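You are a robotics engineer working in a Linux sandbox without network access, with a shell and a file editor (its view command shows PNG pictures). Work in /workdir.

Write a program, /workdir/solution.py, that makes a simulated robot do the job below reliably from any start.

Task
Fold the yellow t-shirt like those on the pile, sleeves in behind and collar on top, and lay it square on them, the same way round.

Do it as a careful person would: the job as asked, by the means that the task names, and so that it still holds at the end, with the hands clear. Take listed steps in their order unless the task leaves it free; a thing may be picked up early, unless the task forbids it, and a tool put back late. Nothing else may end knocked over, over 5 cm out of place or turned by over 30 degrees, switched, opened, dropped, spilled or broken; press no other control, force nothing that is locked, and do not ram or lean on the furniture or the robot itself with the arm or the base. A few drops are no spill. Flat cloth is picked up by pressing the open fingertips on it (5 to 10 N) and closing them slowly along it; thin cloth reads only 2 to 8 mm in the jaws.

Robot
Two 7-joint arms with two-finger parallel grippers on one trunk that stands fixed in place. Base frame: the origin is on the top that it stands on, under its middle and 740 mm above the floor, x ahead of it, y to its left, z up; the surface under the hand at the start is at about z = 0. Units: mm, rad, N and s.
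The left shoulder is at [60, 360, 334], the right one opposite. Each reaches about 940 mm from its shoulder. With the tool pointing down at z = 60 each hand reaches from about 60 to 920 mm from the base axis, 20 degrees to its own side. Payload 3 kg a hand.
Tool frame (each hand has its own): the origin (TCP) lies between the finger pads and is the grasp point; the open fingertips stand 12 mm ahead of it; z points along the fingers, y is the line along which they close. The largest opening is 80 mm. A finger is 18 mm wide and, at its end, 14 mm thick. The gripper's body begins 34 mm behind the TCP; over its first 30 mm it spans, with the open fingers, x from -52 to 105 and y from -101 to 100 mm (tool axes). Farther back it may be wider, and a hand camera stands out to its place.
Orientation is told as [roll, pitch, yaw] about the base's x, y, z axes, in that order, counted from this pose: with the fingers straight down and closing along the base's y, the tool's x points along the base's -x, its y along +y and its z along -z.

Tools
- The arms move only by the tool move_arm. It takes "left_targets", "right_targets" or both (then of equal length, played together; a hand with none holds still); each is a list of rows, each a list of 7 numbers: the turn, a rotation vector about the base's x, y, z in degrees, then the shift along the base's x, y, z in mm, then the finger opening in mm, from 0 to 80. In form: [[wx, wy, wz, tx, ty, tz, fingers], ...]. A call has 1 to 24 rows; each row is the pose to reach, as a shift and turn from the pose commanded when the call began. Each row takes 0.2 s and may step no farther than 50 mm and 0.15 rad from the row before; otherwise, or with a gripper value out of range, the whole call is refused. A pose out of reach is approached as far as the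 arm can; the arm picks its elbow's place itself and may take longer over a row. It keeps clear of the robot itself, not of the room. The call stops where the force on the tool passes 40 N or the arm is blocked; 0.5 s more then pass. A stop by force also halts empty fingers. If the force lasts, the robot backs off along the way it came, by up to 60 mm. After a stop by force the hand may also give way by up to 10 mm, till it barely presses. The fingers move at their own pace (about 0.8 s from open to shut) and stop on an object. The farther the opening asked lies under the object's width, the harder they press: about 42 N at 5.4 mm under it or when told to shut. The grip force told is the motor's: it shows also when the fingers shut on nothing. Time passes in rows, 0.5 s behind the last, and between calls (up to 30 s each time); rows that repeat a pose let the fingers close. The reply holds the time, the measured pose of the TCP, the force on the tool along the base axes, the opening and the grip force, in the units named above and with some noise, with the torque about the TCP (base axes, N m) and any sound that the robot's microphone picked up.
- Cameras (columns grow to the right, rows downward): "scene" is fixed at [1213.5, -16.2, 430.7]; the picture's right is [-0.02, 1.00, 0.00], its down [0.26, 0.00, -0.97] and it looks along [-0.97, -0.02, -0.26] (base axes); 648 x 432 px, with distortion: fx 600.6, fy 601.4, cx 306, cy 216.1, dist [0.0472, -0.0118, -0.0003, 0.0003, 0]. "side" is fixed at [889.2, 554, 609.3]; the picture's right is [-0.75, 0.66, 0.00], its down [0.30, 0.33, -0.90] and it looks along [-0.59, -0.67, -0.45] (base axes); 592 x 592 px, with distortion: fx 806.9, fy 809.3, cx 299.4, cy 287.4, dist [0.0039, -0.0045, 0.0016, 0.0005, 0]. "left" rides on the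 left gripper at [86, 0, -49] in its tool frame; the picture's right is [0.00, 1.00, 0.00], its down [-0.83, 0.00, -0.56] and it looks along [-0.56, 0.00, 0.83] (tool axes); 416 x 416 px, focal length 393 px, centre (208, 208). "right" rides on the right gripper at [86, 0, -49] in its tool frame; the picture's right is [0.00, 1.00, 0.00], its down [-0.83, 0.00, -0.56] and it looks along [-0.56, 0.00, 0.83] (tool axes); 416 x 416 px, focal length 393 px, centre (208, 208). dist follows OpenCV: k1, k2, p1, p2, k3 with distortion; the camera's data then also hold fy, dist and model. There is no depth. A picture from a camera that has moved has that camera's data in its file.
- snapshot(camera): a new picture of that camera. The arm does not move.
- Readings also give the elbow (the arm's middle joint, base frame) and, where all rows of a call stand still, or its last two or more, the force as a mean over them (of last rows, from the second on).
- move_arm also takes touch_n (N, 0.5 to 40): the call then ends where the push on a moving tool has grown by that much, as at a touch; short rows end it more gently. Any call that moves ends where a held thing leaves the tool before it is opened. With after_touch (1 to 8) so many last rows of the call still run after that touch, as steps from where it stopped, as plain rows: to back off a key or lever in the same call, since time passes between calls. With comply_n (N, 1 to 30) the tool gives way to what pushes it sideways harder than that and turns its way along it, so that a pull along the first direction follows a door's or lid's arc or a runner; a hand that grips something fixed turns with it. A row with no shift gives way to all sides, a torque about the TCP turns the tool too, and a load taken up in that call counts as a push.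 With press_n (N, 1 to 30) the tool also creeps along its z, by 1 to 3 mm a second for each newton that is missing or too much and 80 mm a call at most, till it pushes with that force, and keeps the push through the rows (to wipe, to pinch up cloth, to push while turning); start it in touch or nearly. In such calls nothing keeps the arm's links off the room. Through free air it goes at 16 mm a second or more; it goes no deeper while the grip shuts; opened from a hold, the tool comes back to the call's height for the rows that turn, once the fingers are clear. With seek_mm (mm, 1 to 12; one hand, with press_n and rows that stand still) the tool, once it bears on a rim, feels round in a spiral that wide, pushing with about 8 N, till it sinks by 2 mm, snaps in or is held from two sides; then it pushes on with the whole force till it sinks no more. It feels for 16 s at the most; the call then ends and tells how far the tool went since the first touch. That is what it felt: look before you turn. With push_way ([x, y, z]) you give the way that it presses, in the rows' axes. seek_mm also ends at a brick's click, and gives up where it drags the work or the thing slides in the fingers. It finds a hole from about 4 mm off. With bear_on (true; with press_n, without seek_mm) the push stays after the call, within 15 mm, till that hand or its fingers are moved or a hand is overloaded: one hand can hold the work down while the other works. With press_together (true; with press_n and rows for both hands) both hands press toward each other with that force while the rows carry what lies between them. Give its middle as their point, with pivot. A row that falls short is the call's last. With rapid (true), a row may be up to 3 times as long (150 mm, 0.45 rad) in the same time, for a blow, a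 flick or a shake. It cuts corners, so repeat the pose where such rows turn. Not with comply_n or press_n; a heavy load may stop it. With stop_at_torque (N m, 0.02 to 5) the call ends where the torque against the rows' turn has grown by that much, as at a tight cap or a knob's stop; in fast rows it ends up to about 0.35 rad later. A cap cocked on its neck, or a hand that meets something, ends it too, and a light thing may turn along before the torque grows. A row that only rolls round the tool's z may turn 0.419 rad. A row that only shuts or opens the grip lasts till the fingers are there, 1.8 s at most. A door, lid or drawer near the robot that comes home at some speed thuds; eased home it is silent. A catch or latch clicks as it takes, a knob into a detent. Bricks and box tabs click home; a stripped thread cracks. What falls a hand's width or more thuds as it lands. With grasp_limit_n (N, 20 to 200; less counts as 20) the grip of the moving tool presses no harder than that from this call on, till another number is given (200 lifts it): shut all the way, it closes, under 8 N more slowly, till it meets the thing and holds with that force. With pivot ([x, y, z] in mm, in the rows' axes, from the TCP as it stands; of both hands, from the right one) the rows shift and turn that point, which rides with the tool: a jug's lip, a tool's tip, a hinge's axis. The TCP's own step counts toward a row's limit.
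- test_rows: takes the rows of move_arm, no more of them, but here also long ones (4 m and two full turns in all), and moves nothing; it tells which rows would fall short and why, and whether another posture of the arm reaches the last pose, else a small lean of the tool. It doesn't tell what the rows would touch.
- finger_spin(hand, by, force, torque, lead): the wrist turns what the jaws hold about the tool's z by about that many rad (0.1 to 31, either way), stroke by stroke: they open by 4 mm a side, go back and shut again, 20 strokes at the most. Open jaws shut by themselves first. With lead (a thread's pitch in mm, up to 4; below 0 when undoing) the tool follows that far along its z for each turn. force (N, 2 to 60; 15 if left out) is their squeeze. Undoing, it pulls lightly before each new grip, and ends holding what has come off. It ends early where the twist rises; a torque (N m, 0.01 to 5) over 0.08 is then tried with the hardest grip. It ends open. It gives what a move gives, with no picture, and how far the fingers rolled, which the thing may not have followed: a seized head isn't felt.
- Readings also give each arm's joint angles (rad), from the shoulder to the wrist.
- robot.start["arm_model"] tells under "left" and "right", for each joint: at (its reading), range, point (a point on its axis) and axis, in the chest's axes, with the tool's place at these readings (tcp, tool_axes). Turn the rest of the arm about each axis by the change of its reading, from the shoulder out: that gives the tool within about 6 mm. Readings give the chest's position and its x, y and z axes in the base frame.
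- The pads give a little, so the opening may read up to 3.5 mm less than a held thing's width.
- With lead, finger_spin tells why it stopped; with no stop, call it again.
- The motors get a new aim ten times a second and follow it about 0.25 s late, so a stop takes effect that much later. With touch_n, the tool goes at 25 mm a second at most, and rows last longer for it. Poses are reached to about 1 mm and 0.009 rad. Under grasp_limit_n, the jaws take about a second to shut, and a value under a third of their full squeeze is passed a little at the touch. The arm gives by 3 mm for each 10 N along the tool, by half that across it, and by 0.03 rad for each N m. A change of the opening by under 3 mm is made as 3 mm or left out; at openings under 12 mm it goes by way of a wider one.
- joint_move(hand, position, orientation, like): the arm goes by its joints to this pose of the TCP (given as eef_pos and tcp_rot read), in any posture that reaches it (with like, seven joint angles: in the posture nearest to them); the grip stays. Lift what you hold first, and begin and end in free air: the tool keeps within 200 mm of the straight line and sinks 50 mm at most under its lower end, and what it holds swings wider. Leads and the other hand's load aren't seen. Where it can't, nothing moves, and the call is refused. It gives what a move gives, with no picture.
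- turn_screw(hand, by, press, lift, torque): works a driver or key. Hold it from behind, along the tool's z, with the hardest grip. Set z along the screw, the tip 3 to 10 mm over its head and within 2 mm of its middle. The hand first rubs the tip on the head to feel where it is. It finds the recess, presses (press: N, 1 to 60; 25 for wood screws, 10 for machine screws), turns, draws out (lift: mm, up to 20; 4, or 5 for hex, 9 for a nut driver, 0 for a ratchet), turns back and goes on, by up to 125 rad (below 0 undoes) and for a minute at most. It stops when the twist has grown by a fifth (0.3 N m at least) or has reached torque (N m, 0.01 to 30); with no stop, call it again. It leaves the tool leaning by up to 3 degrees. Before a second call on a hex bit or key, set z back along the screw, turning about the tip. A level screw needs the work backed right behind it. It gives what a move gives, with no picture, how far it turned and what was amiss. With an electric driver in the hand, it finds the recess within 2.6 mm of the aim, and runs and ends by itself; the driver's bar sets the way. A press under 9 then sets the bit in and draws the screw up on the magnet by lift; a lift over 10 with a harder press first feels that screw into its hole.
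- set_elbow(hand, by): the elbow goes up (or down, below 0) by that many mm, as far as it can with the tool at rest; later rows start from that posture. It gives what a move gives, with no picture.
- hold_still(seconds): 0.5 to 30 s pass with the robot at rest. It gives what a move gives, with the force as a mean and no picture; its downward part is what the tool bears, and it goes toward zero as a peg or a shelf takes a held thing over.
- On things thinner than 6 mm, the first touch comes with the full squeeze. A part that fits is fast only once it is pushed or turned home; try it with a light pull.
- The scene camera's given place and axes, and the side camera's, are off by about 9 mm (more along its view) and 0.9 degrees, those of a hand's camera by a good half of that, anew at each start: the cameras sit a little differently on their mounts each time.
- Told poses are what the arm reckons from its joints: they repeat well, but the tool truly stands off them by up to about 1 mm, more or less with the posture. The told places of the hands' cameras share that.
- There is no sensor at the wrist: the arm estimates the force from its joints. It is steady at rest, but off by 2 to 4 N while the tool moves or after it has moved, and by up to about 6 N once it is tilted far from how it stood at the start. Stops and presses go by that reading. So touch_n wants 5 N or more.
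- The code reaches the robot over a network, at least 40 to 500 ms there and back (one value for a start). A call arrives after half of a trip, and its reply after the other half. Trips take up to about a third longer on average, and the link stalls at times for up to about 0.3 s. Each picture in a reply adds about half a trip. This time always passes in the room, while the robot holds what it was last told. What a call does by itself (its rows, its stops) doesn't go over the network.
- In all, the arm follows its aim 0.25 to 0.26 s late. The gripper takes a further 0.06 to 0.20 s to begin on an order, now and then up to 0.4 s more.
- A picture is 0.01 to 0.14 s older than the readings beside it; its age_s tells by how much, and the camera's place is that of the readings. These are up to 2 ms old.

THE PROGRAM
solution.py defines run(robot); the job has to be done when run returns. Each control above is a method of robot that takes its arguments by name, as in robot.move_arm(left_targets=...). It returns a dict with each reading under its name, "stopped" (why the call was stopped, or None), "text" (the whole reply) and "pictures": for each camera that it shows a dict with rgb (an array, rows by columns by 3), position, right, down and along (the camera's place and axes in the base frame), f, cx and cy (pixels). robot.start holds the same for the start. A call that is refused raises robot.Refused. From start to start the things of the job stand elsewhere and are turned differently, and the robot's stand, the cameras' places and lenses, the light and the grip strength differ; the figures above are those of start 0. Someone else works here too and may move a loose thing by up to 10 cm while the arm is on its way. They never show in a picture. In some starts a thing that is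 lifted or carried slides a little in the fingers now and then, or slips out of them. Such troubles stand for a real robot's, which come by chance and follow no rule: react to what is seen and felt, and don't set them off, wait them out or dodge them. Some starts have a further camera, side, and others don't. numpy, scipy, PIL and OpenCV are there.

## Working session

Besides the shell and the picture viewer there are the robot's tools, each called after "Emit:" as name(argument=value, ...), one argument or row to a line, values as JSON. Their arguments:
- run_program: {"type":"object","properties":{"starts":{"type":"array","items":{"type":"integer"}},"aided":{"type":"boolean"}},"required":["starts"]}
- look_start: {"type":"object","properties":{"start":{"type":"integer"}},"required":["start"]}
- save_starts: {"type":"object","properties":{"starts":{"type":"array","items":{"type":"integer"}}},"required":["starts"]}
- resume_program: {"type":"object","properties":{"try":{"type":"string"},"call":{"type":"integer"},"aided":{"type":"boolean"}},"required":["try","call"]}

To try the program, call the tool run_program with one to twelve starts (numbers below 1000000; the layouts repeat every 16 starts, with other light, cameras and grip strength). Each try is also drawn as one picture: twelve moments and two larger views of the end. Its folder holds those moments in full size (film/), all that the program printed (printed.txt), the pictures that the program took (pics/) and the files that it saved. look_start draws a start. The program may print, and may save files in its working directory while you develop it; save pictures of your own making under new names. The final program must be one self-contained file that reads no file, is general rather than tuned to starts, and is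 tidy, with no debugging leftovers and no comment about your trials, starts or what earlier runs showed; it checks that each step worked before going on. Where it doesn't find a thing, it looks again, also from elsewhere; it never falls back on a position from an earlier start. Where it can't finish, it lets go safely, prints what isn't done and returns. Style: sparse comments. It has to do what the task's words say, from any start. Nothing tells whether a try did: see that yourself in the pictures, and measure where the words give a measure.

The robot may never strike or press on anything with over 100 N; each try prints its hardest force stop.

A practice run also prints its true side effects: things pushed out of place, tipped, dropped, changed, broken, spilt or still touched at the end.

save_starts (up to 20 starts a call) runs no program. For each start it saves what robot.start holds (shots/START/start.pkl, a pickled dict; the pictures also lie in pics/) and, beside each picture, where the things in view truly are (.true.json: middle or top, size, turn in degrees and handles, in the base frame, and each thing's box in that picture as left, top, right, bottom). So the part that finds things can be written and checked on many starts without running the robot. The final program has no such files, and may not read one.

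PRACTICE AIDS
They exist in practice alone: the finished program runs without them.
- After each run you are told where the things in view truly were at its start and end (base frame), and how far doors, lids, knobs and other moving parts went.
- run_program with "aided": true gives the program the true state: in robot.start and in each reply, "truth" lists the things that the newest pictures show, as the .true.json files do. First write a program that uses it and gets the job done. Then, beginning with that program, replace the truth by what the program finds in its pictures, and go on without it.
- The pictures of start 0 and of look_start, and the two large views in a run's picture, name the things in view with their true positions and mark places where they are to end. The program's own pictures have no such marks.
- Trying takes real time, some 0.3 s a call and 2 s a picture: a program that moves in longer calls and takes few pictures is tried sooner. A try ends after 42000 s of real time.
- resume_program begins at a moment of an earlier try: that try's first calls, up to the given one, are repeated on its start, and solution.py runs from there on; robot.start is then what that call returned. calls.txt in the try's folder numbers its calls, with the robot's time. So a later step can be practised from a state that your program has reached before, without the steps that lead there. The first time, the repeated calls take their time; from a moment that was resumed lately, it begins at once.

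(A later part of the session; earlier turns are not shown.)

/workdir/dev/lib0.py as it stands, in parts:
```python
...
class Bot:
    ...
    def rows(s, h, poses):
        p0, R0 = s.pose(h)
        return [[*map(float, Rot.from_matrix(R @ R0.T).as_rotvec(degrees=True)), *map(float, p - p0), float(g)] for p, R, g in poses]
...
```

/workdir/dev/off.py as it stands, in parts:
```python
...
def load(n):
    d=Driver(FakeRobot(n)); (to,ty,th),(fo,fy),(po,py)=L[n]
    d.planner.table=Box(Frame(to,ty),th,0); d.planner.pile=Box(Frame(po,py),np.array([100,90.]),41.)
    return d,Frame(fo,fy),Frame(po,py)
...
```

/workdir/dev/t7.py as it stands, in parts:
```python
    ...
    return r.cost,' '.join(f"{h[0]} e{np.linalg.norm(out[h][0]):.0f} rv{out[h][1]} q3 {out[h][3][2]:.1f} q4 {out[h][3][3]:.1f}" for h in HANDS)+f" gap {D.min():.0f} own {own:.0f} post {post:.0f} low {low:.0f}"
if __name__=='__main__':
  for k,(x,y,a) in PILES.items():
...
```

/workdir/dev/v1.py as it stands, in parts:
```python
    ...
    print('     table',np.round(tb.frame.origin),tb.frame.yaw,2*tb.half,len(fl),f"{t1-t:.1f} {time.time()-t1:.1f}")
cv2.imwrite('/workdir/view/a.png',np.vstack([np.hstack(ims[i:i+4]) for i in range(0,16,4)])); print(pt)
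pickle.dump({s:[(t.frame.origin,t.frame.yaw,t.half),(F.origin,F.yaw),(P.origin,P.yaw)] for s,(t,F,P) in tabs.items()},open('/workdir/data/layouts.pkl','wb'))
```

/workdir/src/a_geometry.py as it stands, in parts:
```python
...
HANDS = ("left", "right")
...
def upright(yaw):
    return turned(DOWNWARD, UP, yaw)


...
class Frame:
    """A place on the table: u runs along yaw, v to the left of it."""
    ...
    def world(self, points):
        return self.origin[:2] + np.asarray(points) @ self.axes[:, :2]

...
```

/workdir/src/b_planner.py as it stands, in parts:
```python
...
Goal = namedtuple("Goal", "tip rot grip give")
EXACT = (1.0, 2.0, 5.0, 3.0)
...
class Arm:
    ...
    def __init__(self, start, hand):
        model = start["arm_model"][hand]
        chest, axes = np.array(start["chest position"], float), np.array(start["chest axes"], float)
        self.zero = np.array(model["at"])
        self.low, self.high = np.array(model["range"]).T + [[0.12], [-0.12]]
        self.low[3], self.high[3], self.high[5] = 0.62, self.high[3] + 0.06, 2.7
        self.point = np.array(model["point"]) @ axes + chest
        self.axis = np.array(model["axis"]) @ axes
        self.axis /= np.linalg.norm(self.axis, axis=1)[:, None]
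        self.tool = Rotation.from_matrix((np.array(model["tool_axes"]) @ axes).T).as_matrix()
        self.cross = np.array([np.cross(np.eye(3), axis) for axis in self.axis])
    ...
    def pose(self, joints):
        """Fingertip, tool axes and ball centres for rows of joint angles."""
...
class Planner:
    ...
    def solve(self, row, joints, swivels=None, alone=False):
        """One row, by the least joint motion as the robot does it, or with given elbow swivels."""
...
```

```bash
cd /workdir && for s in 1 6 10 13 15; do echo "=== $s"; grep -E "STOP|REFUSED|STATION|NOT IN|PERFORMED|MATCH|PACKET|Trace" runs/014_start$s/log.txt | cut -c1-170 | head -44; done
```

```text
=== 1
MATCH 19 off [-2.1 -2.7] -0.1 stray 3.5
STATION [ 390. -105.] -14 -> [ 390. -105.] -14 0s
#42 move_arm 7 7 fold_sides/perform t=72.9 (15s) STOP stopped in row 3 (left hand): the force on the tool passed its limit at 44 N (the readings are from after the stop);
PERFORMED False
MATCH 19 off [-1.7  4.5] 0.5 stray 12.9
MATCH 15 off [-0.2 38.3] 0.9 stray 101.4
STATION [ 390. -100.] -14 -> [ 390. -100.] -14 0s
PERFORMED True
MATCH 19 off [-1.1  0.1] 0.3 stray 84.6
MATCH 15 off [-0.5  0.6] -0.1 stray 10.2
PERFORMED True
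MATCH 15 off [-2.6 -1.7] -0.6 stray 86.3
MATCH 11 off [-2.5 -0.2] -0.1 stray 14.7
STATION [387. -99.] -14 -> [387. -99.] -14 2s
PERFORMED True
PACKET [285. -70.] 168.2 [193. 185.] rel pile [  7. 380.] 168.2
STATION [285. -70.] 168 -> [ 340. -140.] 0 1s
PACKET [ 349. -139.] 15.1 [193. 187.] rel pile [ 71. 311.] 15.0
STATION [ 349. -139.] 15 -> [ 349. -139.] 15 0s
PERFORMED True
=== 6
MATCH 19 off [ 6.2 -1.7] -0.0 stray 3.8
STATION [422.  18.] 13 -> [422.  18.] 13 2s
PERFORMED True
MATCH 19 off [-2.   5.4] -0.1 stray 90.0
MATCH 15 off [-2.4  3.5] 0.1 stray 17.2
#66 move_arm 12  fold_sides/perform t=132.6 (23s) STOP stopped in row 4 (left hand): the held thing left the tool; the commanded pose is now the measured one stopped in r
PERFORMED False
MATCH 15 off [-2.5 -4.4] 0.6 stray 18.9
MATCH 11 off [ -9.9 -56.2] -10.7 stray 65.9
PERFORMED True
MATCH 15 off [-0.4 -8.2] -0.0 stray 88.3
MATCH 11 off [-0.9 -2.5] 0.9 stray 19.1
STATION [418.  13.] 14 -> [418.  13.] 14 1s
PERFORMED True
PACKET [311. -18.] -166.1 [193. 174.] rel pile [  9. 380.] -179.4
STATION [311. -18.] -166 -> [ 400. -140.] 13 1s
PACKET [ 393. -143.] 9.2 [199. 174.] rel pile [ 61. 240.] -4.2
STATION [ 393. -143.] 9 -> [ 393. -143.] 9 1s
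PERFORMED False
PACKET [ 389. -142.] 6.7 [200. 174.] rel pile [ 56. 243.] -6.5
STATION [ 389. -142.] 7 -> [ 389. -142.] 7 0s
PERFORMED False
PACKET [ 384. -140.] 3.3 [199. 174.] rel pile [ 53. 245.] -10.1
STATION [ 384. -140.] 3 -> [ 384. -140.] 3 1s
PERFORMED False
PACKET [ 380. -139.] 1.7 [199. 175.] rel pile [ 49. 248.] -11.7
STATION [ 380. -139.] 2 -> [ 380. -139.] 2 1s
PERFORMED False
PACKET [ 376. -138.] 0.4 [199. 175.] rel pile [ 45. 249.] -13.1
STATION [ 376. -138.] 0 -> [ 376. -138.] 0 1s
PERFORMED False
=== 10
MATCH 19 off [-3.7 -6.5] -0.0 stray 3.6
STATION [364. -86.] 30 -> [394. -86.] 30 11s
MATCH 19 off [-1.5  0.9] 0.1 stray 3.3
STATION [392. -86.] 30 -> [392. -86.] 30 3s
PERFORMED True
MATCH 19 off [-3.1  2.7] -0.2 stray 87.4
MATCH 15 off [-3.3  1. ] -0.1 stray 13.6
PERFORMED True
MATCH 15 off [-3.2 -7.2] -1.4 stray 89.8
MATCH 11 off [-3.6 -2.8] -0.6 stray 16.2
STATION [387. -91.] 29 -> [387. -91.] 59 16s
MATCH 11 off [0.5 1.6] -0.2 stray 15.1
STATION [386. -90.] 59 -> [386. -90.] 59 1s
PERFORMED True
=== 13
MATCH 19 off [-2.8  0.2] 0.1 stray 3.6
STATION [361.  45.] 14 -> [361.  45.] 14 3s
PERFORMED True
MATCH 19 off [-3.   2.8] 0.4 stray 85.8
MATCH 15 off [-3.2  0.7] 0.4 stray 11.7
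#60 move_arm 12  fold_sides/perform t=111.6 (20s) STOP stopped in row 4 (left hand): the held thing left the tool; the commanded pose is now the measured one stopped in r
PERFORMED False
MATCH 15 off [-0.6 -2.4] -0.5 stray 14.6
MATCH 11 off [ -0.1 -46.8] -1.8 stray 91.9
PERFORMED True
MATCH 15 off [-1.2 -4.4] 0.2 stray 88.2
MATCH 11 off [-1.4 -1.1] 0.3 stray 15.6
STATION [357.  41.] 15 -> [417.  41.] 15 9s
MATCH 11 off [-1.9 -0.2] -0.1 stray 16.0
STATION [415.  40.] 15 -> [415.  40.] 15 0s
PERFORMED True
PACKET [274.   7.] -166.9 [199. 174.] rel pile [-364.  186.] -131.8
STATION [274.   7.] -167 -> [460. -70.] -35 33s
=== 15
MATCH 19 off [-6.4 -6.5] 0.1 stray 4.0
STATION [ 320. -104.] 27 -> [380. -54.] 27 27s
MATCH 19 off [-1.  -1.2] 0.2 stray 3.4
STATION [380. -55.] 28 -> [380. -55.] 28 3s
PERFORMED True
MATCH 19 off [-3.1  5.2] 0.2 stray 93.5
MATCH 15 off [-3.7  3. ] 0.4 stray 24.1
PERFORMED True
MATCH 15 off [ -3.9 -13.4] -1.2 stray 93.3
MATCH 11 off [-4.6 -5.5] 0.9 stray 27.6
STATION [374. -62.] 29 -> [374. -62.] 59 4s
MATCH 11 off [-0.1  2.8] -0.3 stray 28.3
STATION [371. -60.] 59 -> [371. -60.] 59 0s
PERFORMED False
MATCH 11 off [7.3 0.8] 0.8 stray 34.9
```

```bash
cd /workdir && show(){ awk -v a=$2 -v b=$3 '/^#/{n=substr($1,2)+0} n>=a&&n<=b' runs/014_start$1/log.txt | cut -c1-175; }; echo == 0; show 0 48 76; echo == 8; show 8 48 60
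```

```text
== 0
#49 move_arm 6  fold_sides/perform/bear_down t=122.0 (3s) 
       l [289.3, 154.2, 18.6] [  3.  -0. -95.] F [-0.5, 0.2, 0.6] op 30.1 q [ 0.9  0.3 -0.1  3.  -0.  -0.2 -0.9]
       r [197.2, -93.2, 17.9] [-3. -0. 53.] F [0.7, -0.8, 1.3] op 29.9 q [ 1.3  0.3 -0.3  2.9 -0.5 -0.1  0.6]
#50 move_arm 3 7 fold_sides/perform/bear_down t=123.2 (12s) 
       l [288.6, 153.3, 14.0] [  3.   0. -95.] F [-1.6, 0.6, 2.2] op 30.1 q [ 0.9  0.3 -0.1  2.9 -0.  -0.2 -0.9]
       r [197.3, -93.4, 14.9] [-3. -0. 53.] F [0.5, -1.0, 2.1] op 29.9 q [ 1.3  0.3 -0.3  2.9 -0.5 -0.1  0.6]
#51 move_arm 3 7 fold_sides/perform/bear_down t=124.4 (14s) 
       l [288.8, 153.4, 14.0] [  3.   0. -95.] F [-2.3, -1.3, 5.9] op 30.1 q [ 0.9  0.3 -0.1  2.9 -0.  -0.2 -0.9]
       r [197.4, -93.2, 14.2] [-3. -0. 53.] F [0.4, -1.6, 5.5] op 29.9 q [ 1.3  0.3 -0.3  2.9 -0.5 -0.1  0.6]
#52 move_arm 7 7 fold_sides/perform t=126.4 (32s) 
       l [301.2, 153.4, 14.2] [  3.  -0. -95.] F [-3.1, -1.8, 15.0] op 2.3 q [ 0.9  0.3 -0.1  2.9 -0.  -0.2 -0.9]
       r [207.1, -100.4, 14.7] [-3. -0. 54.] F [-0.6, 0.1, 3.0] op 2.3 q [ 1.3  0.3 -0.3  2.9 -0.5 -0.1  0.5]
#53 move_arm 12  fold_sides/perform t=129.6 (52s) 
       l [495.6, 4.3, 28.0] [ -20.   -0. -158.] F [-0.4, 0.2, -0.1] op 2.3 q [ 0.7  0.7 -0.   1.9 -0.2  0.9 -1.9]
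       r [276.7, -153.5, 28.5] [ 4.  0. 53.] F [1.6, -0.2, 0.5] op 2.3 q [ 0.4  0.2  0.3  3.  -0.2 -0.  -0.1]
#54 move_arm 7  fold_sides/perform t=131.7 (28s) 
       l [517.4, -54.6, 40.1] [  -0.    0. -159.] F [-1.4, 0.7, -1.3] op 30.1 q [ 0.7  0.7  0.1  1.9 -0.1  0.6 -2. ]
       r [327.5, -192.7, 39.8] [-0. -0. 53.] F [1.0, -0.3, 0.8] op 30.4 q [ 0.5  0.2 -0.   2.9 -0.2  0.  -0.2]
#55 move_arm 6  fold_sides/perform/lift t=133.6 (4s) 
       l [517.3, -53.3, 252.0] [   0.    1. -159.] F [-0.4, 0.2, -2.3] op 30.1 q [ 0.6  0.3  0.1  1.9 -0.1  0.9 -2. ]
       r [327.7, -192.9, 252.5] [-1. -1. 53.] F [1.4, 0.5, 0.9] op 30.4 q [ 0.7 -0.7 -0.1  2.9 -0.1  0.9 -0.3]
PERFORMED True
#58 move_arm 1  fold_sides t=141.3 (1s) 
       r [425.8, 8.2, 490.9] [-0. 34. 87.] F [0.53, 0.62, 1.16] op 80.0 q [ 0.9  0.2  0.1  1.4 -0.4  2.1 -0.6]
FOUND 4 yellow fold_sides call 59
MATCH 19 off [-2.9  4.4] 0.3 stray 92.0
MATCH 15 off [-3.4  2. ] 0.5 stray 20.9
#62 move_arm 1  fold_sides/perform t=151.2 (1s) 
       l [639.6, -112.5, 251.9] [  -2.    0. -158.] F [0.23, 0.14, -1.18] op 30.1 q [ 0.7  0.8  0.   1.1 -0.1  1.3 -2.1]
       r [427.5, -269.8, 251.7] [ 3. -0. 53.] F [1.1, 1.45, 0.37] op 30.1 q [ 0.2 -0.4  0.   2.7  0.1  0.9 -0.8]
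#65 move_arm 6  fold_sides/perform/bear_down t=153.4 (4s) 
       l [639.1, -112.1, 19.0] [  -3.   -0. -158.] F [-0.3, 0.1, -0.3] op 30.1 q [ 0.7  1.1  0.   1.2 -0.1  0.9 -2. ]
       r [429.1, -269.8, 18.5] [ 2.  2. 54.] F [0.2, 0.2, 0.0] op 30.1 q [ 0.3  0.3 -0.   2.7  0.   0.1 -0.7]
#66 move_arm 3 7 fold_sides/perform/bear_down t=154.6 (15s) 
       l [639.0, -112.4, 14.1] [  -3.    0. -158.] F [-2.86, 1.4, 5.89] op 29.9 q [ 0.7  1.1  0.   1.2 -0.1  0.9 -2. ]
       r [428.0, -269.5, 14.1] [ 2.  2. 53.] F [-0.49, -1.22, 4.4] op 30.4 q [ 0.3  0.4 -0.   2.7  0.   0.1 -0.7]
#67 move_arm 3 7 fold_sides/perform/bear_down t=155.8 (18s) 
       l [638.9, -112.4, 14.2] [  -3.    0. -158.] F [-3.4, 0.8, 7.4] op 29.9 q [ 0.7  1.1  0.   1.2 -0.1  0.9 -2. ]
       r [428.4, -268.9, 14.6] [ 1.  4. 53.] F [-1.2, -1.9, 11.4] op 30.1 q [ 0.4  0.4 -0.1  2.7  0.   0.2 -0.7]
#68 move_arm 7 7 fold_sides/perform t=157.8 (30s) 
       l [636.2, -101.8, 14.4] [  -3.   -0. -158.] F [0.8, -3.6, 7.4] op 3.0 q [ 0.7  1.1  0.   1.2 -0.1  0.9 -2. ]
       r [418.3, -261.7, 14.9] [ 1.  4. 54.] F [2.3, -1.6, 8.2] op 0.0 q [ 0.4  0.3 -0.1  2.7  0.   0.1 -0.6]
#69 move_arm 5  fold_sides/perform t=159.5 (21s) 
       l [637.7, -109.5, 13.9] [  -3.    0. -158.] F [-2.2, 4.5, 4.4] op 29.4 q [ 0.7  1.1  0.   1.2 -0.1  0.9 -2. ]
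       r [427.9, -269.9, 15.8] [ 2.  3. 53.] F [-0.4, -0.5, -0.8] op 29.9 q [ 0.3  0.4 -0.   2.7  0.   0.1 -0.7]
#70 move_arm 6  fold_sides/perform/lift t=161.5 (8s) 
       l [637.1, -110.7, 251.0] [  -3.    0. -158.] F [0.0, -0.3, -1.7] op 29.9 q [ 0.6  0.7  0.1  1.2 -0.1  1.3 -2. ]
       r [427.1, -269.6, 253.6] [ 1.  2. 53.] F [0.7, -0.5, 0.0] op 29.9 q [ 0.2 -0.4  0.   2.7  0.   0.9 -0.7]
PERFORMED False
#73 move_arm 1  fold_sides t=169.2 (1s) 
       r [421.5, 6.3, 491.1] [-0. 34. 87.] F [0.27, -0.31, -0.21] op 79.8 q [ 0.9  0.2  0.   1.4 -0.4  2.  -0.6]
FOUND 5 yellow fold_sides call 74
MATCH 15 off [-0.7 -4.8] -0.5 stray 21.5
MATCH 11 off [ -0.5 -56.7] -2.8 stray 82.2
== 8
#48 move_arm 1  fold_sides/perform t=107.4 (1s) 
       l [163.9, -244.5, 251.7] [  -0.    0. -164.] F [-0.18, 2.97, 0.03] op 30.2 q [ 1.3  0.3  0.1  1.9 -0.   1.  -1.4]
       r [428.3, -239.4, 251.7] [ -5.  -8. 166.] F [-1.5, 2.85, 1.45] op 30.0 q [ 0.3 -0.3 -0.1  2.6  0.2  0.9 -2.7]
#51 move_arm 6  fold_sides/perform/bear_down t=110.0 (1s) 
       l [163.7, -244.8, 107.0] [   1.    0. -164.] F [0.6, 0.8, -0.1] op 30.2 q [ 1.2  0.5  0.2  2.  -0.1  0.6 -1.4]
       r [426.7, -238.6, 88.2] [ -3.   0. 165.] F [-1.5, 1.4, 1.4] op 30.0 q [ 0.4  0.1 -0.   2.8  0.2  0.2 -2.7]
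#52 move_arm 3 7 fold_sides/perform/bear_down t=111.4 (1s) 
       l [163.3, -244.8, 97.2] [  -1.   -0. -164.] F [1.1, 1.3, -0.4] op 30.2 q [ 1.2  0.5  0.2  2.  -0.1  0.7 -1.4]
       r [427.0, -238.4, 83.7] [ -3.   1. 165.] F [-0.9, 0.9, 1.2] op 30.0 q [ 0.4  0.1 -0.   2.8  0.1  0.2 -2.7]
#53 move_arm 3 7 fold_sides/perform/bear_down t=112.8 (1s) 
       l [163.1, -244.2, 88.7] [  -1.   -0. -164.] F [1.0, 0.1, 0.3] op 30.2 q [ 1.2  0.6  0.2  2.  -0.1  0.7 -1.4]
       r [427.3, -238.3, 80.5] [ -3.   1. 164.] F [-0.9, 0.8, 1.6] op 30.0 q [ 0.4  0.1 -0.   2.8  0.2  0.2 -2.7]
#54 move_arm 3 7 fold_sides/perform/bear_down t=114.2 (1s) 
       l [164.0, -245.0, 80.7] [  -2.    0. -164.] F [0.0, -0.7, 0.9] op 30.2 q [ 1.2  0.6  0.2  1.9 -0.1  0.7 -1.4]
       r [427.0, -238.4, 77.1] [ -2.   1. 165.] F [-1.3, 1.0, 1.9] op 30.0 q [ 0.4  0.1 -0.   2.8  0.1  0.2 -2.7]
#55 move_arm 3 7 fold_sides/perform/bear_down t=115.5 (1s) 
       l [163.5, -245.0, 75.1] [  -2.   -0. -164.] F [-0.7, -1.5, 0.6] op 30.2 q [ 1.2  0.6  0.2  1.9 -0.1  0.7 -1.4]
       r [427.0, -237.9, 74.6] [ -3.   1. 165.] F [-1.4, 0.7, 1.7] op 30.0 q [ 0.3  0.1 -0.   2.8  0.2  0.2 -2.7]
#56 move_arm 3 7 fold_sides/perform/bear_down t=116.9 (1s) 
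       l [163.9, -243.8, 66.6] [  -2.   -0. -164.] F [0.1, -0.2, -0.6] op 30.2 q [ 1.2  0.6  0.2  1.9 -0.1  0.6 -1.4]
       r [427.0, -239.0, 71.1] [ -3.   0. 165.] F [-2.3, 1.0, 2.1] op 30.0 q [ 0.4  0.2 -0.   2.8  0.2  0.2 -2.7]
#57 move_arm 6  fold_sides/perform t=118.9 (13s) 
       l [162.8, -241.9, 18.2] [  -3.   -1. -163.] F [-0.7, 2.1, 0.7] op 29.8 q [ 1.2  0.7  0.2  1.9 -0.2  0.6 -1.4]
       r [427.0, -238.8, 17.8] [ -3.  -0. 165.] F [-1.6, 2.7, 0.8] op 30.2 q [ 0.2  0.4  0.1  2.7  0.2  0.  -2.8]
#58 move_arm 6  fold_sides/perform/lift t=120.0 (4s) 
       l [162.7, -241.9, 25.1] [  -3.   -1. -163.] F [-0.3, 1.2, 0.1] op 29.8 q [ 1.2  0.7  0.2  1.9 -0.2  0.6 -1.4]
       r [426.0, -238.7, 45.1] [ -3.   0. 165.] F [-1.3, 1.2, 0.1] op 30.2 q [ 0.3  0.3  0.1  2.8  0.2  0.1 -2.8]
PERFORMED False
```

```bash
cd /workdir && cat > dev/sv.py <<'E'
# usage: sv.py RUN starts [filter] : ortho montage of what the program saw
import pickle,sys,glob
exec("".join(open(f).read() for f in sorted(glob.glob('/workdir/src/[a-e]*.py'))))
def ortho(e,c,yaw,half,s):
    p=e['picture']; err=e['error']
    ax=np.array([p['right'],p['down'],p['along']]); R=Rotation.from_rotvec(err[:3]).as_matrix()@ax; o=np.array(p['position'])+err[3:]@ax
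    g=np.arange(half,-half,-s); U,V=np.meshgrid(g,g,indexing='ij'); F=Frame(c,yaw)
    P=np.dstack([F.world(np.dstack([U,V])),np.full(U.shape,e['z'])]); d=(P-o)@R.T
    uv=(d[...,:2]/d[...,2:]*p['f']+(p['cx'],p['cy'])-0.5).astype(np.float32)
    return cv2.remap(p['rgb'],uv[...,0],uv[...,1],cv2.INTER_CUBIC)[...,::-1].copy(),F
if __name__=="__main__":
    run=sys.argv[1]; rows=[]; H=int(sys.argv[4]) if len(sys.argv)>4 else 300
    for st in sys.argv[2].split(','):
        S=pickle.load(open(f'/workdir/runs/{run}_start{st}/seen.pkl','rb'))
        S=[(i,e) for i,e in enumerate(S) if e['colour']=='yellow' and 'get_b' not in e['where'] and (len(sys.argv)<4 or any(k in e['where'] for k in sys.argv[3].split(',')))][:1900//H]
        ims=[]
        for i,e in S:
            b=cv2.minAreaRect(e['points'].astype(np.float32)); half=max(b[1])/2+25
            im,F=ortho(e,b[0],b[2],half,2*half/H); im=cv2.resize(im,(H,H))
            cv2.putText(im,f"{st}:{i} {e['where'][-14:]} {b[1][0]:.0f}x{b[1][1]:.0f}",(3,14),0,.42,(255,0,255),1); ims.append(im)
        if ims: rows.append(np.hstack(ims))
    W=max(r.shape[1] for r in rows)
    cv2.imwrite('/workdir/view/a.png',np.vstack([np.pad(r,((0,0),(0,W-r.shape[1]),(0,0))) for r in rows]))
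E
python3 dev/sv.py 014 1,6,10,13,15 fold,lay,square 235
```

```text
(no output)
```

View /workdir/view/a.png

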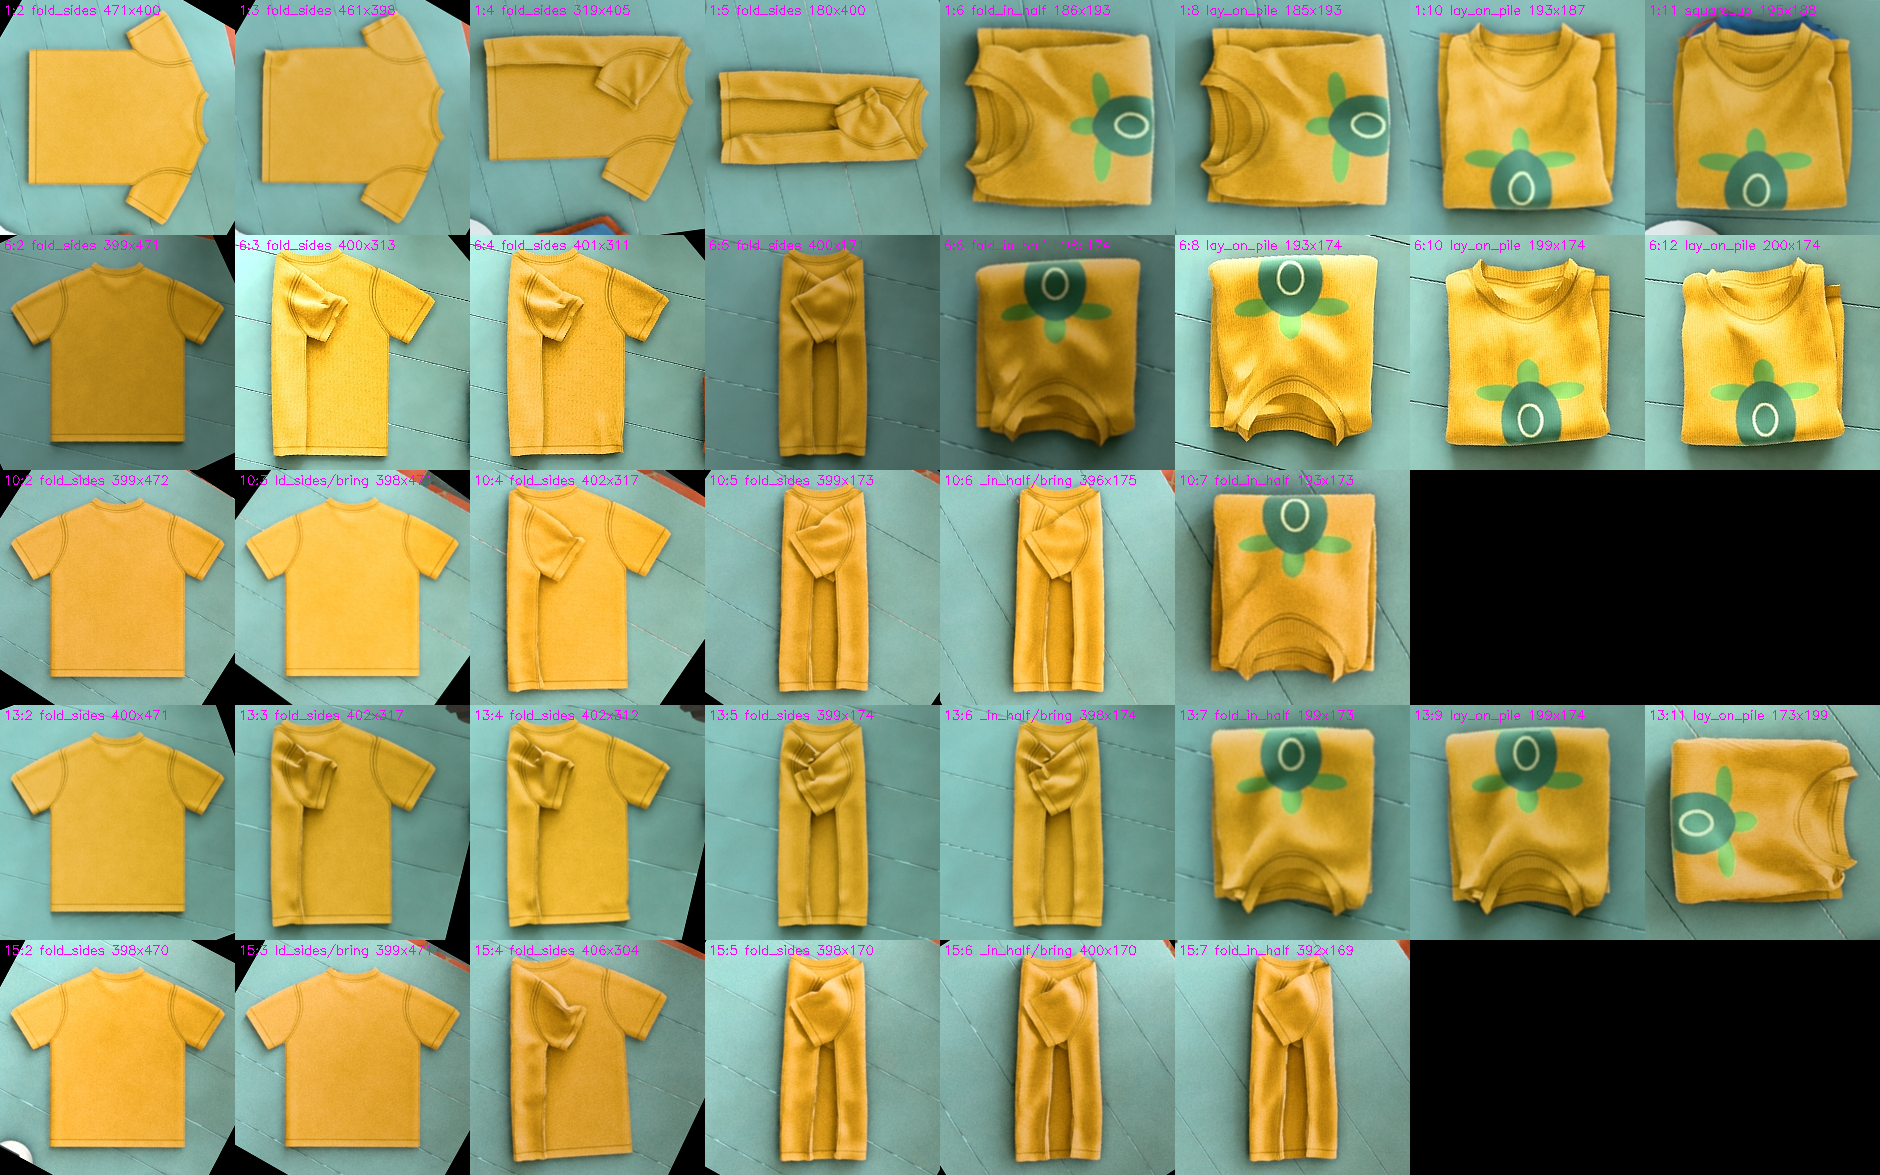

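```bash
cd /workdir && grep -h -A2 "STOP" runs/014_start{0,1,2,11,12}/log.txt | grep -v "^--" | sed -e 's/the force on the tool passed its limit at//' -e 's/(the readings.*//' | cut -c1-150 | head -34; show(){ awk -v a=$2 -v b=$3 '/^#/{n=substr($1,2)+0} n>=a&&n<=b' runs/014_start$1/log.txt | cut -c1-${4:-175}; }; echo == 3; show 3 35 38 400; sed -n 32,38p runs/014_start3/calls.txt; echo == 5; show 5 56 70
```

```text
#113 move_arm 7 7 fold_sides/perform t=242.6 (8s) STOP stopped in row 2 (right hand):  54 N 
       l [646.0, -119.8, 14.6] [  -3.    0. -158.] F [-1.6, 1.1, 0.3] op 20.2 q [ 0.7  1.1  0.   1.1 -0.   1.  -2. ]
       r [435.6, -277.2, 15.0] [ 1.  4. 54.] F [1.1, -1.8, 2.4] op 24.2 q [ 0.3  0.4 -0.1  2.7 -0.   0.2 -0.7]
#42 move_arm 7 7 fold_sides/perform t=72.9 (15s) STOP stopped in row 3 (left hand):  44 N 
       l [258.8, 75.9, 14.4] [ -3.   0. -14.] F [1.7, 0.6, 1.8] op 13.7 q [ 0.8  0.3  0.1  2.8  0.1 -0.1  0.6]
       r [523.6, 88.9, 14.7] [-3.  0. 18.] F [-0.2, 0.1, 1.5] op 13.3 q [ 0.8  0.8  0.   1.8 -0.1  0.6  0.5]
#68 move_arm 3 7 fold_sides/perform/bear_down t=156.5 (15s) STOP stopped in row 3 (right hand):  50 N 
       l [588.2, -130.9, 14.1] [  -3.    0. -173.] F [0.6, -0.1, 1.8] op 30.3 q [ 0.7  1.   0.   1.4 -0.1  0.8 -2.2]
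       r [344.1, -228.6, 14.2] [  -2.    0. -142.] F [0.7, -0.5, 2.6] op 29.5 q [ 0.3  0.3  0.1  2.9  0.1 -0.1 -3.5]
#83 move_arm 7 7 fold_sides/perform t=186.2 (10s) STOP stopped in row 2 (right hand):  60 N 
       l [587.2, -134.8, 14.2] [  -3.    0. -174.] F [0.6, -0.8, 2.5] op 20.6 q [ 0.7  1.   0.   1.3 -0.1  0.8 -2.2]
       r [341.1, -229.6, 14.1] [  -2.    1. -144.] F [0.2, -1.0, 4.8] op 23.4 q [ 0.2  0.3  0.2  2.9  0.2 -0.1 -3.5]
#98 move_arm 7 7 fold_sides/perform t=216.5 (9s) STOP stopped in row 3 (right hand):  47 N 
       l [587.5, -135.6, 14.3] [  -3.    0. -174.] F [0.3, -0.8, 0.7] op 14.5 q [ 0.7  1.   0.   1.3 -0.1  0.8 -2.2]
       r [340.3, -229.9, 14.2] [  -2.    1. -143.] F [-0.1, -0.9, 6.6] op 20.2 q [ 0.3  0.3  0.1  2.9 -0.  -0.1 -3.4]
#37 move_arm 3 7 fold_sides/bring/slide/bear_down t=91.9 (29s) STOP stopped in row 3 (right hand):  53 N 
       l [394.2, 101.4, 14.6] [ -1.   0. -78.] F [0.0, 0.9, 1.7] op 79.9 q [ 0.6  0.4  0.   2.6 -0.   0.1 -0.7]
       r [426.9, -145.6, 16.5] [ 1. -0. 76.] F [-0.2, 0.1, 1.6] op 79.9 q [ 0.5  0.4  0.   2.6 -0.   0.1 -0.8]
#72 move_arm 7  fold_sides/perform t=168.8 (1s) STOP stopped in row 2 (left hand):  59 N 
       l [134.6, -204.9, 116.4] [   3.   -5. -173.] F [1.9, -1.5, 4.5] op 17.3 q [ 1.4  0.4  0.   2.2  0.1  0.5 -1.7]
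       r [393.1, -245.0, 48.5] [ -3.  -0. 155.] F [-0.8, -0.5, 0.9] op 0.0 q [ 0.2  0.2  0.1  2.9  0.2  0.1 -2.5]
#90 move_arm 7  fold_sides/perform t=202.4 (1s) STOP stopped in row 3 (left hand):  54 N 
       l [134.3, -206.8, 108.4] [   3.   -5. -173.] F [1.5, -0.9, -0.7] op 13.4 q [ 1.4  0.4  0.   2.2  0.2  0.5 -1.7]
       r [393.1, -243.8, 42.5] [  3.   0. -24.] F [0.5, -2.4, -1.6] op 0.0 q [0.2 0.2 0.1 2.8 0.1 0.  0.6]
#108 move_arm 7  fold_sides/perform t=236.2 (1s) STOP stopped in row 2 (left hand):  53 N 
       l [133.8, -204.3, 109.8] [   2.   -5. -173.] F [0.6, -0.3, 0.1] op 19.2 q [ 1.4  0.4  0.   2.2  0.1  0.5 -1.7]
       r [392.9, -243.1, 47.3] [  3.  -0. -25.] F [0.1, -1.0, -2.2] op 0.0 q [0.2 0.2 0.1 2.9 0.1 0.  0.7]
#126 move_arm 7  fold_sides/perform t=269.1 (1s) STOP stopped in row 2 (left hand):  46 N 
       l [133.3, -203.9, 113.3] [   0.   -5. -173.] F [0.6, -0.3, -0.2] op 17.5 q [ 1.4  0.4  0.   2.2  0.1  0.6 -1.7]
       r [392.1, -244.5, 44.2] [  3.  -0. -24.] F [-0.8, 0.2, -2.1] op 0.0 q [0.2 0.2 0.1 2.9 0.1 0.  0.6]
#146 move_arm 7  fold_sides/perform t=306.4 (1s) STOP stopped in row 2 (left hand):  46 N 
       l [133.9, -204.4, 113.6] [  -0.   -5. -173.] F [-0.2, 0.2, 0.3] op 4.1 q [ 1.4  0.4  0.   2.1  0.1  0.6 -1.7]
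       r [392.8, -244.1, 43.8] [  3.  -0. -24.] F [-1.8, -0.4, -2.3] op 0.0 q [0.2 0.2 0.2 2.9 0.1 0.  0.6]
#52 move_arm 7 7 fold_sides/perform t=134.9 (31s) STOP stopped in row 6 (left hand):  47 N 
== 3
#35 joint_move 0  fold_sides/perform t=78.8 (2s) STOP stopped (right hand): the arm was blocked; the commanded pose is now the measured one the left wrist leant on something, up to 50 N stops so far: 1 stopped (right hand): the arm was blocked; the commanded pose is now the measured one
       l [244.5, 53.7, 237.1] [ -26.    8. -136.] F [-0.2, 1.4, -0.8] op 80.1 q [ 0.9 -0.2  0.2  2.5  0.   1.3 -1.3]
32 66.2 s joint_move
33 66.5 s snapshot
34 76.1 s joint_move
35 78.8 s joint_move
36 81.5 s joint_move
37 85.9 s joint_move
38 90.4 s joint_move
== 5
#56 move_arm 7 7 fold_sides/perform t=101.6 (35s) 
       l [265.9, -201.6, 14.1] [  -3.    0. -171.] F [1.9, -2.5, 6.6] op 0.0 q [ 1.2  0.7  0.   2.  -0.   0.5 -1.7]
       r [533.0, -236.4, 14.1] [ -3.   0. 158.] F [-2.8, -1.5, 8.4] op 2.2 q [ 0.2  0.5  0.   2.4  0.1  0.2 -2.6]
#57 move_arm 5  fold_sides/perform t=103.3 (25s) 
       l [266.4, -210.9, 14.2] [  -4.    0. -170.] F [-0.2, 1.6, 0.5] op 30.0 q [ 1.2  0.7  0.   1.9 -0.   0.6 -1.7]
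       r [528.6, -245.2, 15.5] [ -3.  -0. 157.] F [-1.4, -0.8, 1.1] op 29.6 q [ 0.2  0.5  0.   2.4  0.1  0.2 -2.6]
#58 move_arm 6  fold_sides/perform/lift t=105.5 (11s) 
       l [265.5, -210.1, 251.9] [   1.    4. -171.] F [0.8, 0.0, -0.7] op 29.6 q [ 1.2  0.2  0.   2.  -0.1  0.9 -1.7]
       r [529.5, -246.0, 253.5] [ -3.  -4. 158.] F [-2.1, -0.5, 0.8] op 29.6 q [ 0.2 -0.1  0.   2.4  0.1  0.9 -2.6]
PERFORMED False
REFUSED joint_move fold_sides it found no way there; nothing moved
REFUSED joint_move fold_sides it found no way there; nothing moved
```

```bash
cd /workdir && show(){ awk -v a=$2 -v b=$3 '/^#/{n=substr($1,2)+0} n>=a&&n<=b' runs/014_start$1/log.txt | cut -c1-${4:-175}; }; echo == 11; show 11 66 72;  echo == 6; show 6 116 126 | grep -A2 "move_arm 1[0-9]"; grep -A2 "move_arm 14 8" runs/014_start{1,6}/log.txt | cut -c18-170; echo == 15; show 15 96 103; cat > dev/p5.py <<'E'
exec(open('/workdir/dev/off.py').read())
d,F,P=load(8); pl=d.planner
J={'left':np.array([1.2,0.5,0.2,2.,-0.1,0.6,-1.4]),'right':np.array([0.4,0.1,-0.,2.8,0.2,0.2,-2.7])}
row={'left':Goal(np.array([163.7,-244.8,95.]),upright(-164),30,EXACT),'right':Goal(np.array([426.7,-238.6,76]),upright(165),30,EXACT)}
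J,c=pl.solve(row,J,alone=True)
B={h:pl.arms[h].pose(J[h][None])[2][0] for h in HANDS}; r=pl.arms['left'].radius
g=np.linalg.norm(B['left'][:,None]-B['right'],axis=-1)-r[:,None]-r
for k in np.argsort(g.ravel())[:8]: i,j=divmod(k,len(r)); print(i,j,round(g[i,j]),np.round(B['left'][i]),np.round(B['right'][j]))
print(pl.arms['left'].low,pl.arms['left'].high,pl.arms['right'].low,pl.arms['right'].high)
E
python3 dev/p5.py
```

```text
== 11
#66 move_arm 6  fold_sides/perform/bear_down t=160.4 (1s)  stops so far: 1, the hardest at 53 N
       l [133.0, -203.6, 123.7] [  -4.   -6. -173.] F [0.0, -0.4, -0.2] op 30.5 q [ 1.4  0.4  0.   2.1  0.2  0.7 -1.7]
       r [391.2, -246.5, 88.4] [ -4.  -1. 156.] F [-1.4, 0.2, -0.7] op 30.2 q [ 0.2  0.   0.2  2.9  0.3  0.2 -2.6]
#67 move_arm 3 7 fold_sides/perform/bear_down t=161.9 (1s)  stops so far: 1, the hardest at 53 N
       l [132.6, -202.6, 117.6] [  -3.   -5. -173.] F [-0.3, -0.6, 4.2] op 30.5 q [ 1.4  0.4  0.   2.1  0.1  0.7 -1.7]
       r [392.2, -246.7, 80.3] [ -3.   0. 155.] F [-1.5, 0.1, 0.1] op 30.2 q [ 0.2  0.1  0.1  2.9  0.2  0.2 -2.5]
#68 move_arm 3 7 fold_sides/perform/bear_down t=163.3 (1s)  stops so far: 1, the hardest at 53 N
       l [133.1, -202.6, 117.9] [  -3.   -5. -173.] F [-0.4, 2.3, 8.4] op 30.5 q [ 1.4  0.4  0.   2.1  0.1  0.7 -1.7]
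       r [391.7, -246.8, 73.7] [ -3.   0. 155.] F [0.3, -0.9, -0.4] op 30.2 q [ 0.2  0.1  0.1  2.9  0.2  0.1 -2.6]
#69 move_arm 3 7 fold_sides/perform/bear_down t=164.8 (1s)  stops so far: 1, the hardest at 53 N
       l [133.0, -202.5, 118.7] [  -3.   -5. -173.] F [-1.0, 2.8, 8.6] op 30.5 q [ 1.4  0.4  0.   2.1  0.1  0.7 -1.7]
       r [391.9, -246.0, 66.0] [ -3.   0. 155.] F [-0.5, -1.0, 0.6] op 30.2 q [ 0.2  0.1  0.1  2.9  0.2  0.1 -2.5]
#70 move_arm 3 7 fold_sides/perform/bear_down t=166.2 (1s)  stops so far: 1, the hardest at 53 N
       l [133.0, -202.4, 118.9] [  -4.   -5. -173.] F [-0.9, 2.0, 8.4] op 30.5 q [ 1.4  0.4  0.   2.1  0.1  0.7 -1.7]
       r [391.7, -246.9, 59.3] [ -3.   0. 155.] F [-0.1, 0.2, 0.1] op 30.2 q [ 0.2  0.1  0.2  2.9  0.2  0.1 -2.6]
#71 move_arm 3 7 fold_sides/perform/bear_down t=167.6 (1s)  stops so far: 1, the hardest at 53 N
       l [133.3, -202.4, 119.2] [  -4.   -5. -173.] F [-1.9, 2.8, 7.5] op 30.5 q [ 1.4  0.4  0.   2.1  0.1  0.7 -1.7]
       r [391.5, -246.4, 52.5] [ -3.  -0. 155.] F [-1.1, -1.2, -0.2] op 30.2 q [ 0.2  0.2  0.1  2.9  0.2  0.1 -2.5]
#72 move_arm 7  fold_sides/perform t=168.8 (1s) STOP stopped in row 2 (left hand): the force on the tool passed its limit at 59 N (the readings are from after the stop) (hand 
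       l [134.6, -204.9, 116.4] [   3.   -5. -173.] F [1.9, -1.5, 4.5] op 17.3 q [ 1.4  0.4  0.   2.2  0.1  0.5 -1.7]
       r [393.1, -245.0, 48.5] [ -3.  -0. 155.] F [-0.8, -0.5, 0.9] op 0.0 q [ 0.2  0.2  0.1  2.9  0.2  0.1 -2.5]
== 6
og.txt:#127 move_arm 14 8 lay_on_pile/perform t=240.7 (31s)  stops so far: 1, the hardest at 44 N
og.txt-       l [385.1, -52.6, 18.5] [-15.  -7. -74.] F [3.9, 1.6, 6.8] op 7.9 q [ 0.5  0.6  0.3  2.2  0.3  0.4 -0.8]
og.txt-       r [425.3, -195.2, 17.9] [ 15.  -8. 105.] F [4.6, 4.0, 9.2] op 7.9 q [ 0.3  0.4  0.1  2.5  0.3  0.5 -1.8]

og.txt:#141 move_arm 14 8 lay_on_pile/perform t=293.7 (29s) 
og.txt-       l [441.3, -60.0, 18.1] [-15.  -6. -81.] F [1.2, 4.0, 7.2] op 6.2 q [ 0.2  0.7  0.5  2.1 -0.2  0.5 -0.6]
og.txt-       r [464.3, -205.2, 17.0] [ 17.  -2. 108.] F [5.1, -1.2, 5.3] op 3.5 q [-0.2  0.5  0.5  2.4 -0.3  0.6 -1.3]

og.txt:#159 move_arm 14 8 lay_on_pile/perform t=326.8 (27s) 
og.txt-       l [443.6, -57.7, 17.6] [-15. -13. -82.] F [2.7, 3.1, 9.6] op 4.5 q [ 0.3  0.7  0.5  2.1  0.1  0.4 -0.9]
og.txt-       r [458.0, -205.4, 16.3] [14.  2. 98.] F [3.7, 0.1, 6.3] op 2.5 q [ 0.2  0.4  0.1  2.4 -0.1  0.5 -1.3]

og.txt:#177 move_arm 14 8 lay_on_pile/perform t=363.1 (36s) 
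og.txt-       l [440.7, -63.9, 17.1] [-15.  -6. -87.] F [3.1, 2.1, 7.7] op 4.5 q [ 0.3  0.7  0.5  2.  -0.2  0.6 -0.7]
og.txt-       r [449.2, -208.8, 16.4] [15.  3. 94.] F [5.7, -2.6, 6.4] op 3.5 q [-0.2  0.5  0.5  2.4 -0.4  0.6 -1. ]

og.txt:#196 move_arm 14 8 lay_on_pile/perform t=401.2 (35s) 
og.txt-       l [438.9, -63.7, 17.1] [-15.  -7. -88.] F [0.5, 2.4, 6.8] op 5.5 q [ 0.2  0.7  0.5  2.  -0.2  0.6 -0.7]
og.txt-       r [443.5, -207.8, 16.5] [15.  2. 93.] F [3.8, 0.5, 8.9] op 3.0 q [-0.2  0.5  0.5  2.5 -0.4  0.6 -1. ]

og.txt:#213 move_arm 14 8 lay_on_pile/perform t=435.0 (35s) 
og.txt-       l [436.1, -64.3, 16.8] [-15.  -6. -90.] F [4.0, 2.7, 6.8] op 4.5 q [ 0.3  0.7  0.5  2.  -0.2  0.6 -0.7]
og.txt-       r [436.5, -209.0, 16.5] [15.  3. 91.] F [4.9, -2.1, 7.7] op 2.5 q [-0.2  0.5  0.5  2.5 -0.4  0.5 -0.9]
== 15
#96 move_arm 3 8 fold_in_half/perform/bear_down t=211.2 (10s) 
       l [400.9, 129.0, 15.3] [ -3.  -9. -31.] F [-0.7, 2.4, 4.4] op 37.9 q [ 0.4  0.4  0.2  2.7  0.4 -0.2 -0.3]
       r [526.6, 53.9, 15.5] [  3.  -8. 149.] F [-0.7, -2.0, 9.0] op 38.5 q [ 0.5  0.8  0.2  1.8 -0.1  0.7 -1.9]
#97 move_arm 3 8 fold_in_half/perform/bear_down t=212.5 (11s) 
       l [401.1, 129.2, 15.4] [ -3.  -9. -31.] F [-2.0, 1.2, 9.6] op 37.6 q [ 0.4  0.4  0.2  2.7  0.4 -0.1 -0.3]
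       r [526.3, 53.6, 15.6] [  3.  -8. 149.] F [-0.3, -1.8, 7.3] op 38.2 q [ 0.5  0.8  0.2  1.8 -0.1  0.7 -1.9]
#98 move_arm 9 8 fold_in_half/perform t=215.0 (22s) 
       l [392.4, 118.2, 14.8] [ -6.  -9. -31.] F [0.6, 5.7, 7.0] op 0.0 q [ 0.3  0.4  0.4  2.7  0.3 -0.1 -0.3]
       r [519.0, 40.6, 16.7] [  5.  -8. 149.] F [-0.1, 2.0, 8.0] op 4.3 q [ 0.5  0.8  0.2  1.8 -0.1  0.7 -1.9]
#99 move_arm 6  fold_in_half/perform t=216.9 (13s) 
       l [400.5, 129.0, 18.3] [ -3.  -9. -31.] F [-1.1, -0.3, -0.5] op 38.1 q [ 0.4  0.4  0.2  2.7  0.4 -0.1 -0.3]
       r [524.7, 50.7, 16.9] [  3.  -8. 149.] F [0.6, -1.8, -0.6] op 38.1 q [ 0.5  0.8  0.2  1.8 -0.1  0.7 -1.9]
#100 move_arm 6  fold_in_half/perform/lift t=218.8 (7s) 
       l [399.6, 129.3, 254.1] [ -4. -10. -31.] F [-0.5, 0.5, -0.3] op 38.1 q [ 0.4 -0.4  0.2  2.7  0.2  0.6 -0.1]
       r [524.0, 50.4, 251.0] [  2.  -8. 149.] F [-0.2, -1.3, -2.5] op 37.9 q [ 0.4  0.4  0.3  1.8  0.   1.1 -1.9]
PERFORMED False
#103 move_arm 1  fold_in_half t=224.7 (1s) 
       r [347.6, -59.3, 411.4] [ 0. 34. 87.] F [1.24, -2.34, -1.14] op 80.0 q [ 0.9 -0.1  0.   2.  -0.3  1.8 -0.5]
FOUND 7 yellow fold_in_half call 106
MATCH 11 off [7.3 0.8] 0.8 stray 34.9
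19 6 27 [  77. -163.  314.] [  31. -294.  334.]
21 6 35 [ 164. -245.  352.] [  31. -294.  334.]
29 2 36 [ 184. -314.  177.] [  60. -360.  194.]
22 6 37 [ 164. -245.  302.] [  31. -294.  334.]
21 7 38 [ 164. -245.  352.] [  48. -316.  404.]
25 3 41 [ 181. -304.  232.] [  60. -360.  264.]
23 3 42 [ 164. -245.  247.] [  60. -360.  264.]
29 1 45 [ 184. -314.  177.] [  60. -360.  114.]
[-2.74234 -1.60788 -2.74234  0.62    -2.74234 -0.45596 -3.52774] [2.74234 1.60788 2.74234 2.97687 2.74234 2.7     1.95694] [-2.74234 -1.60788 -2.74234  0.62    -2.74234 -0.45596 -3.52774] [2.74234 1.60788 2.74234 2.97687 2.74234 2.7     1.95694]
```

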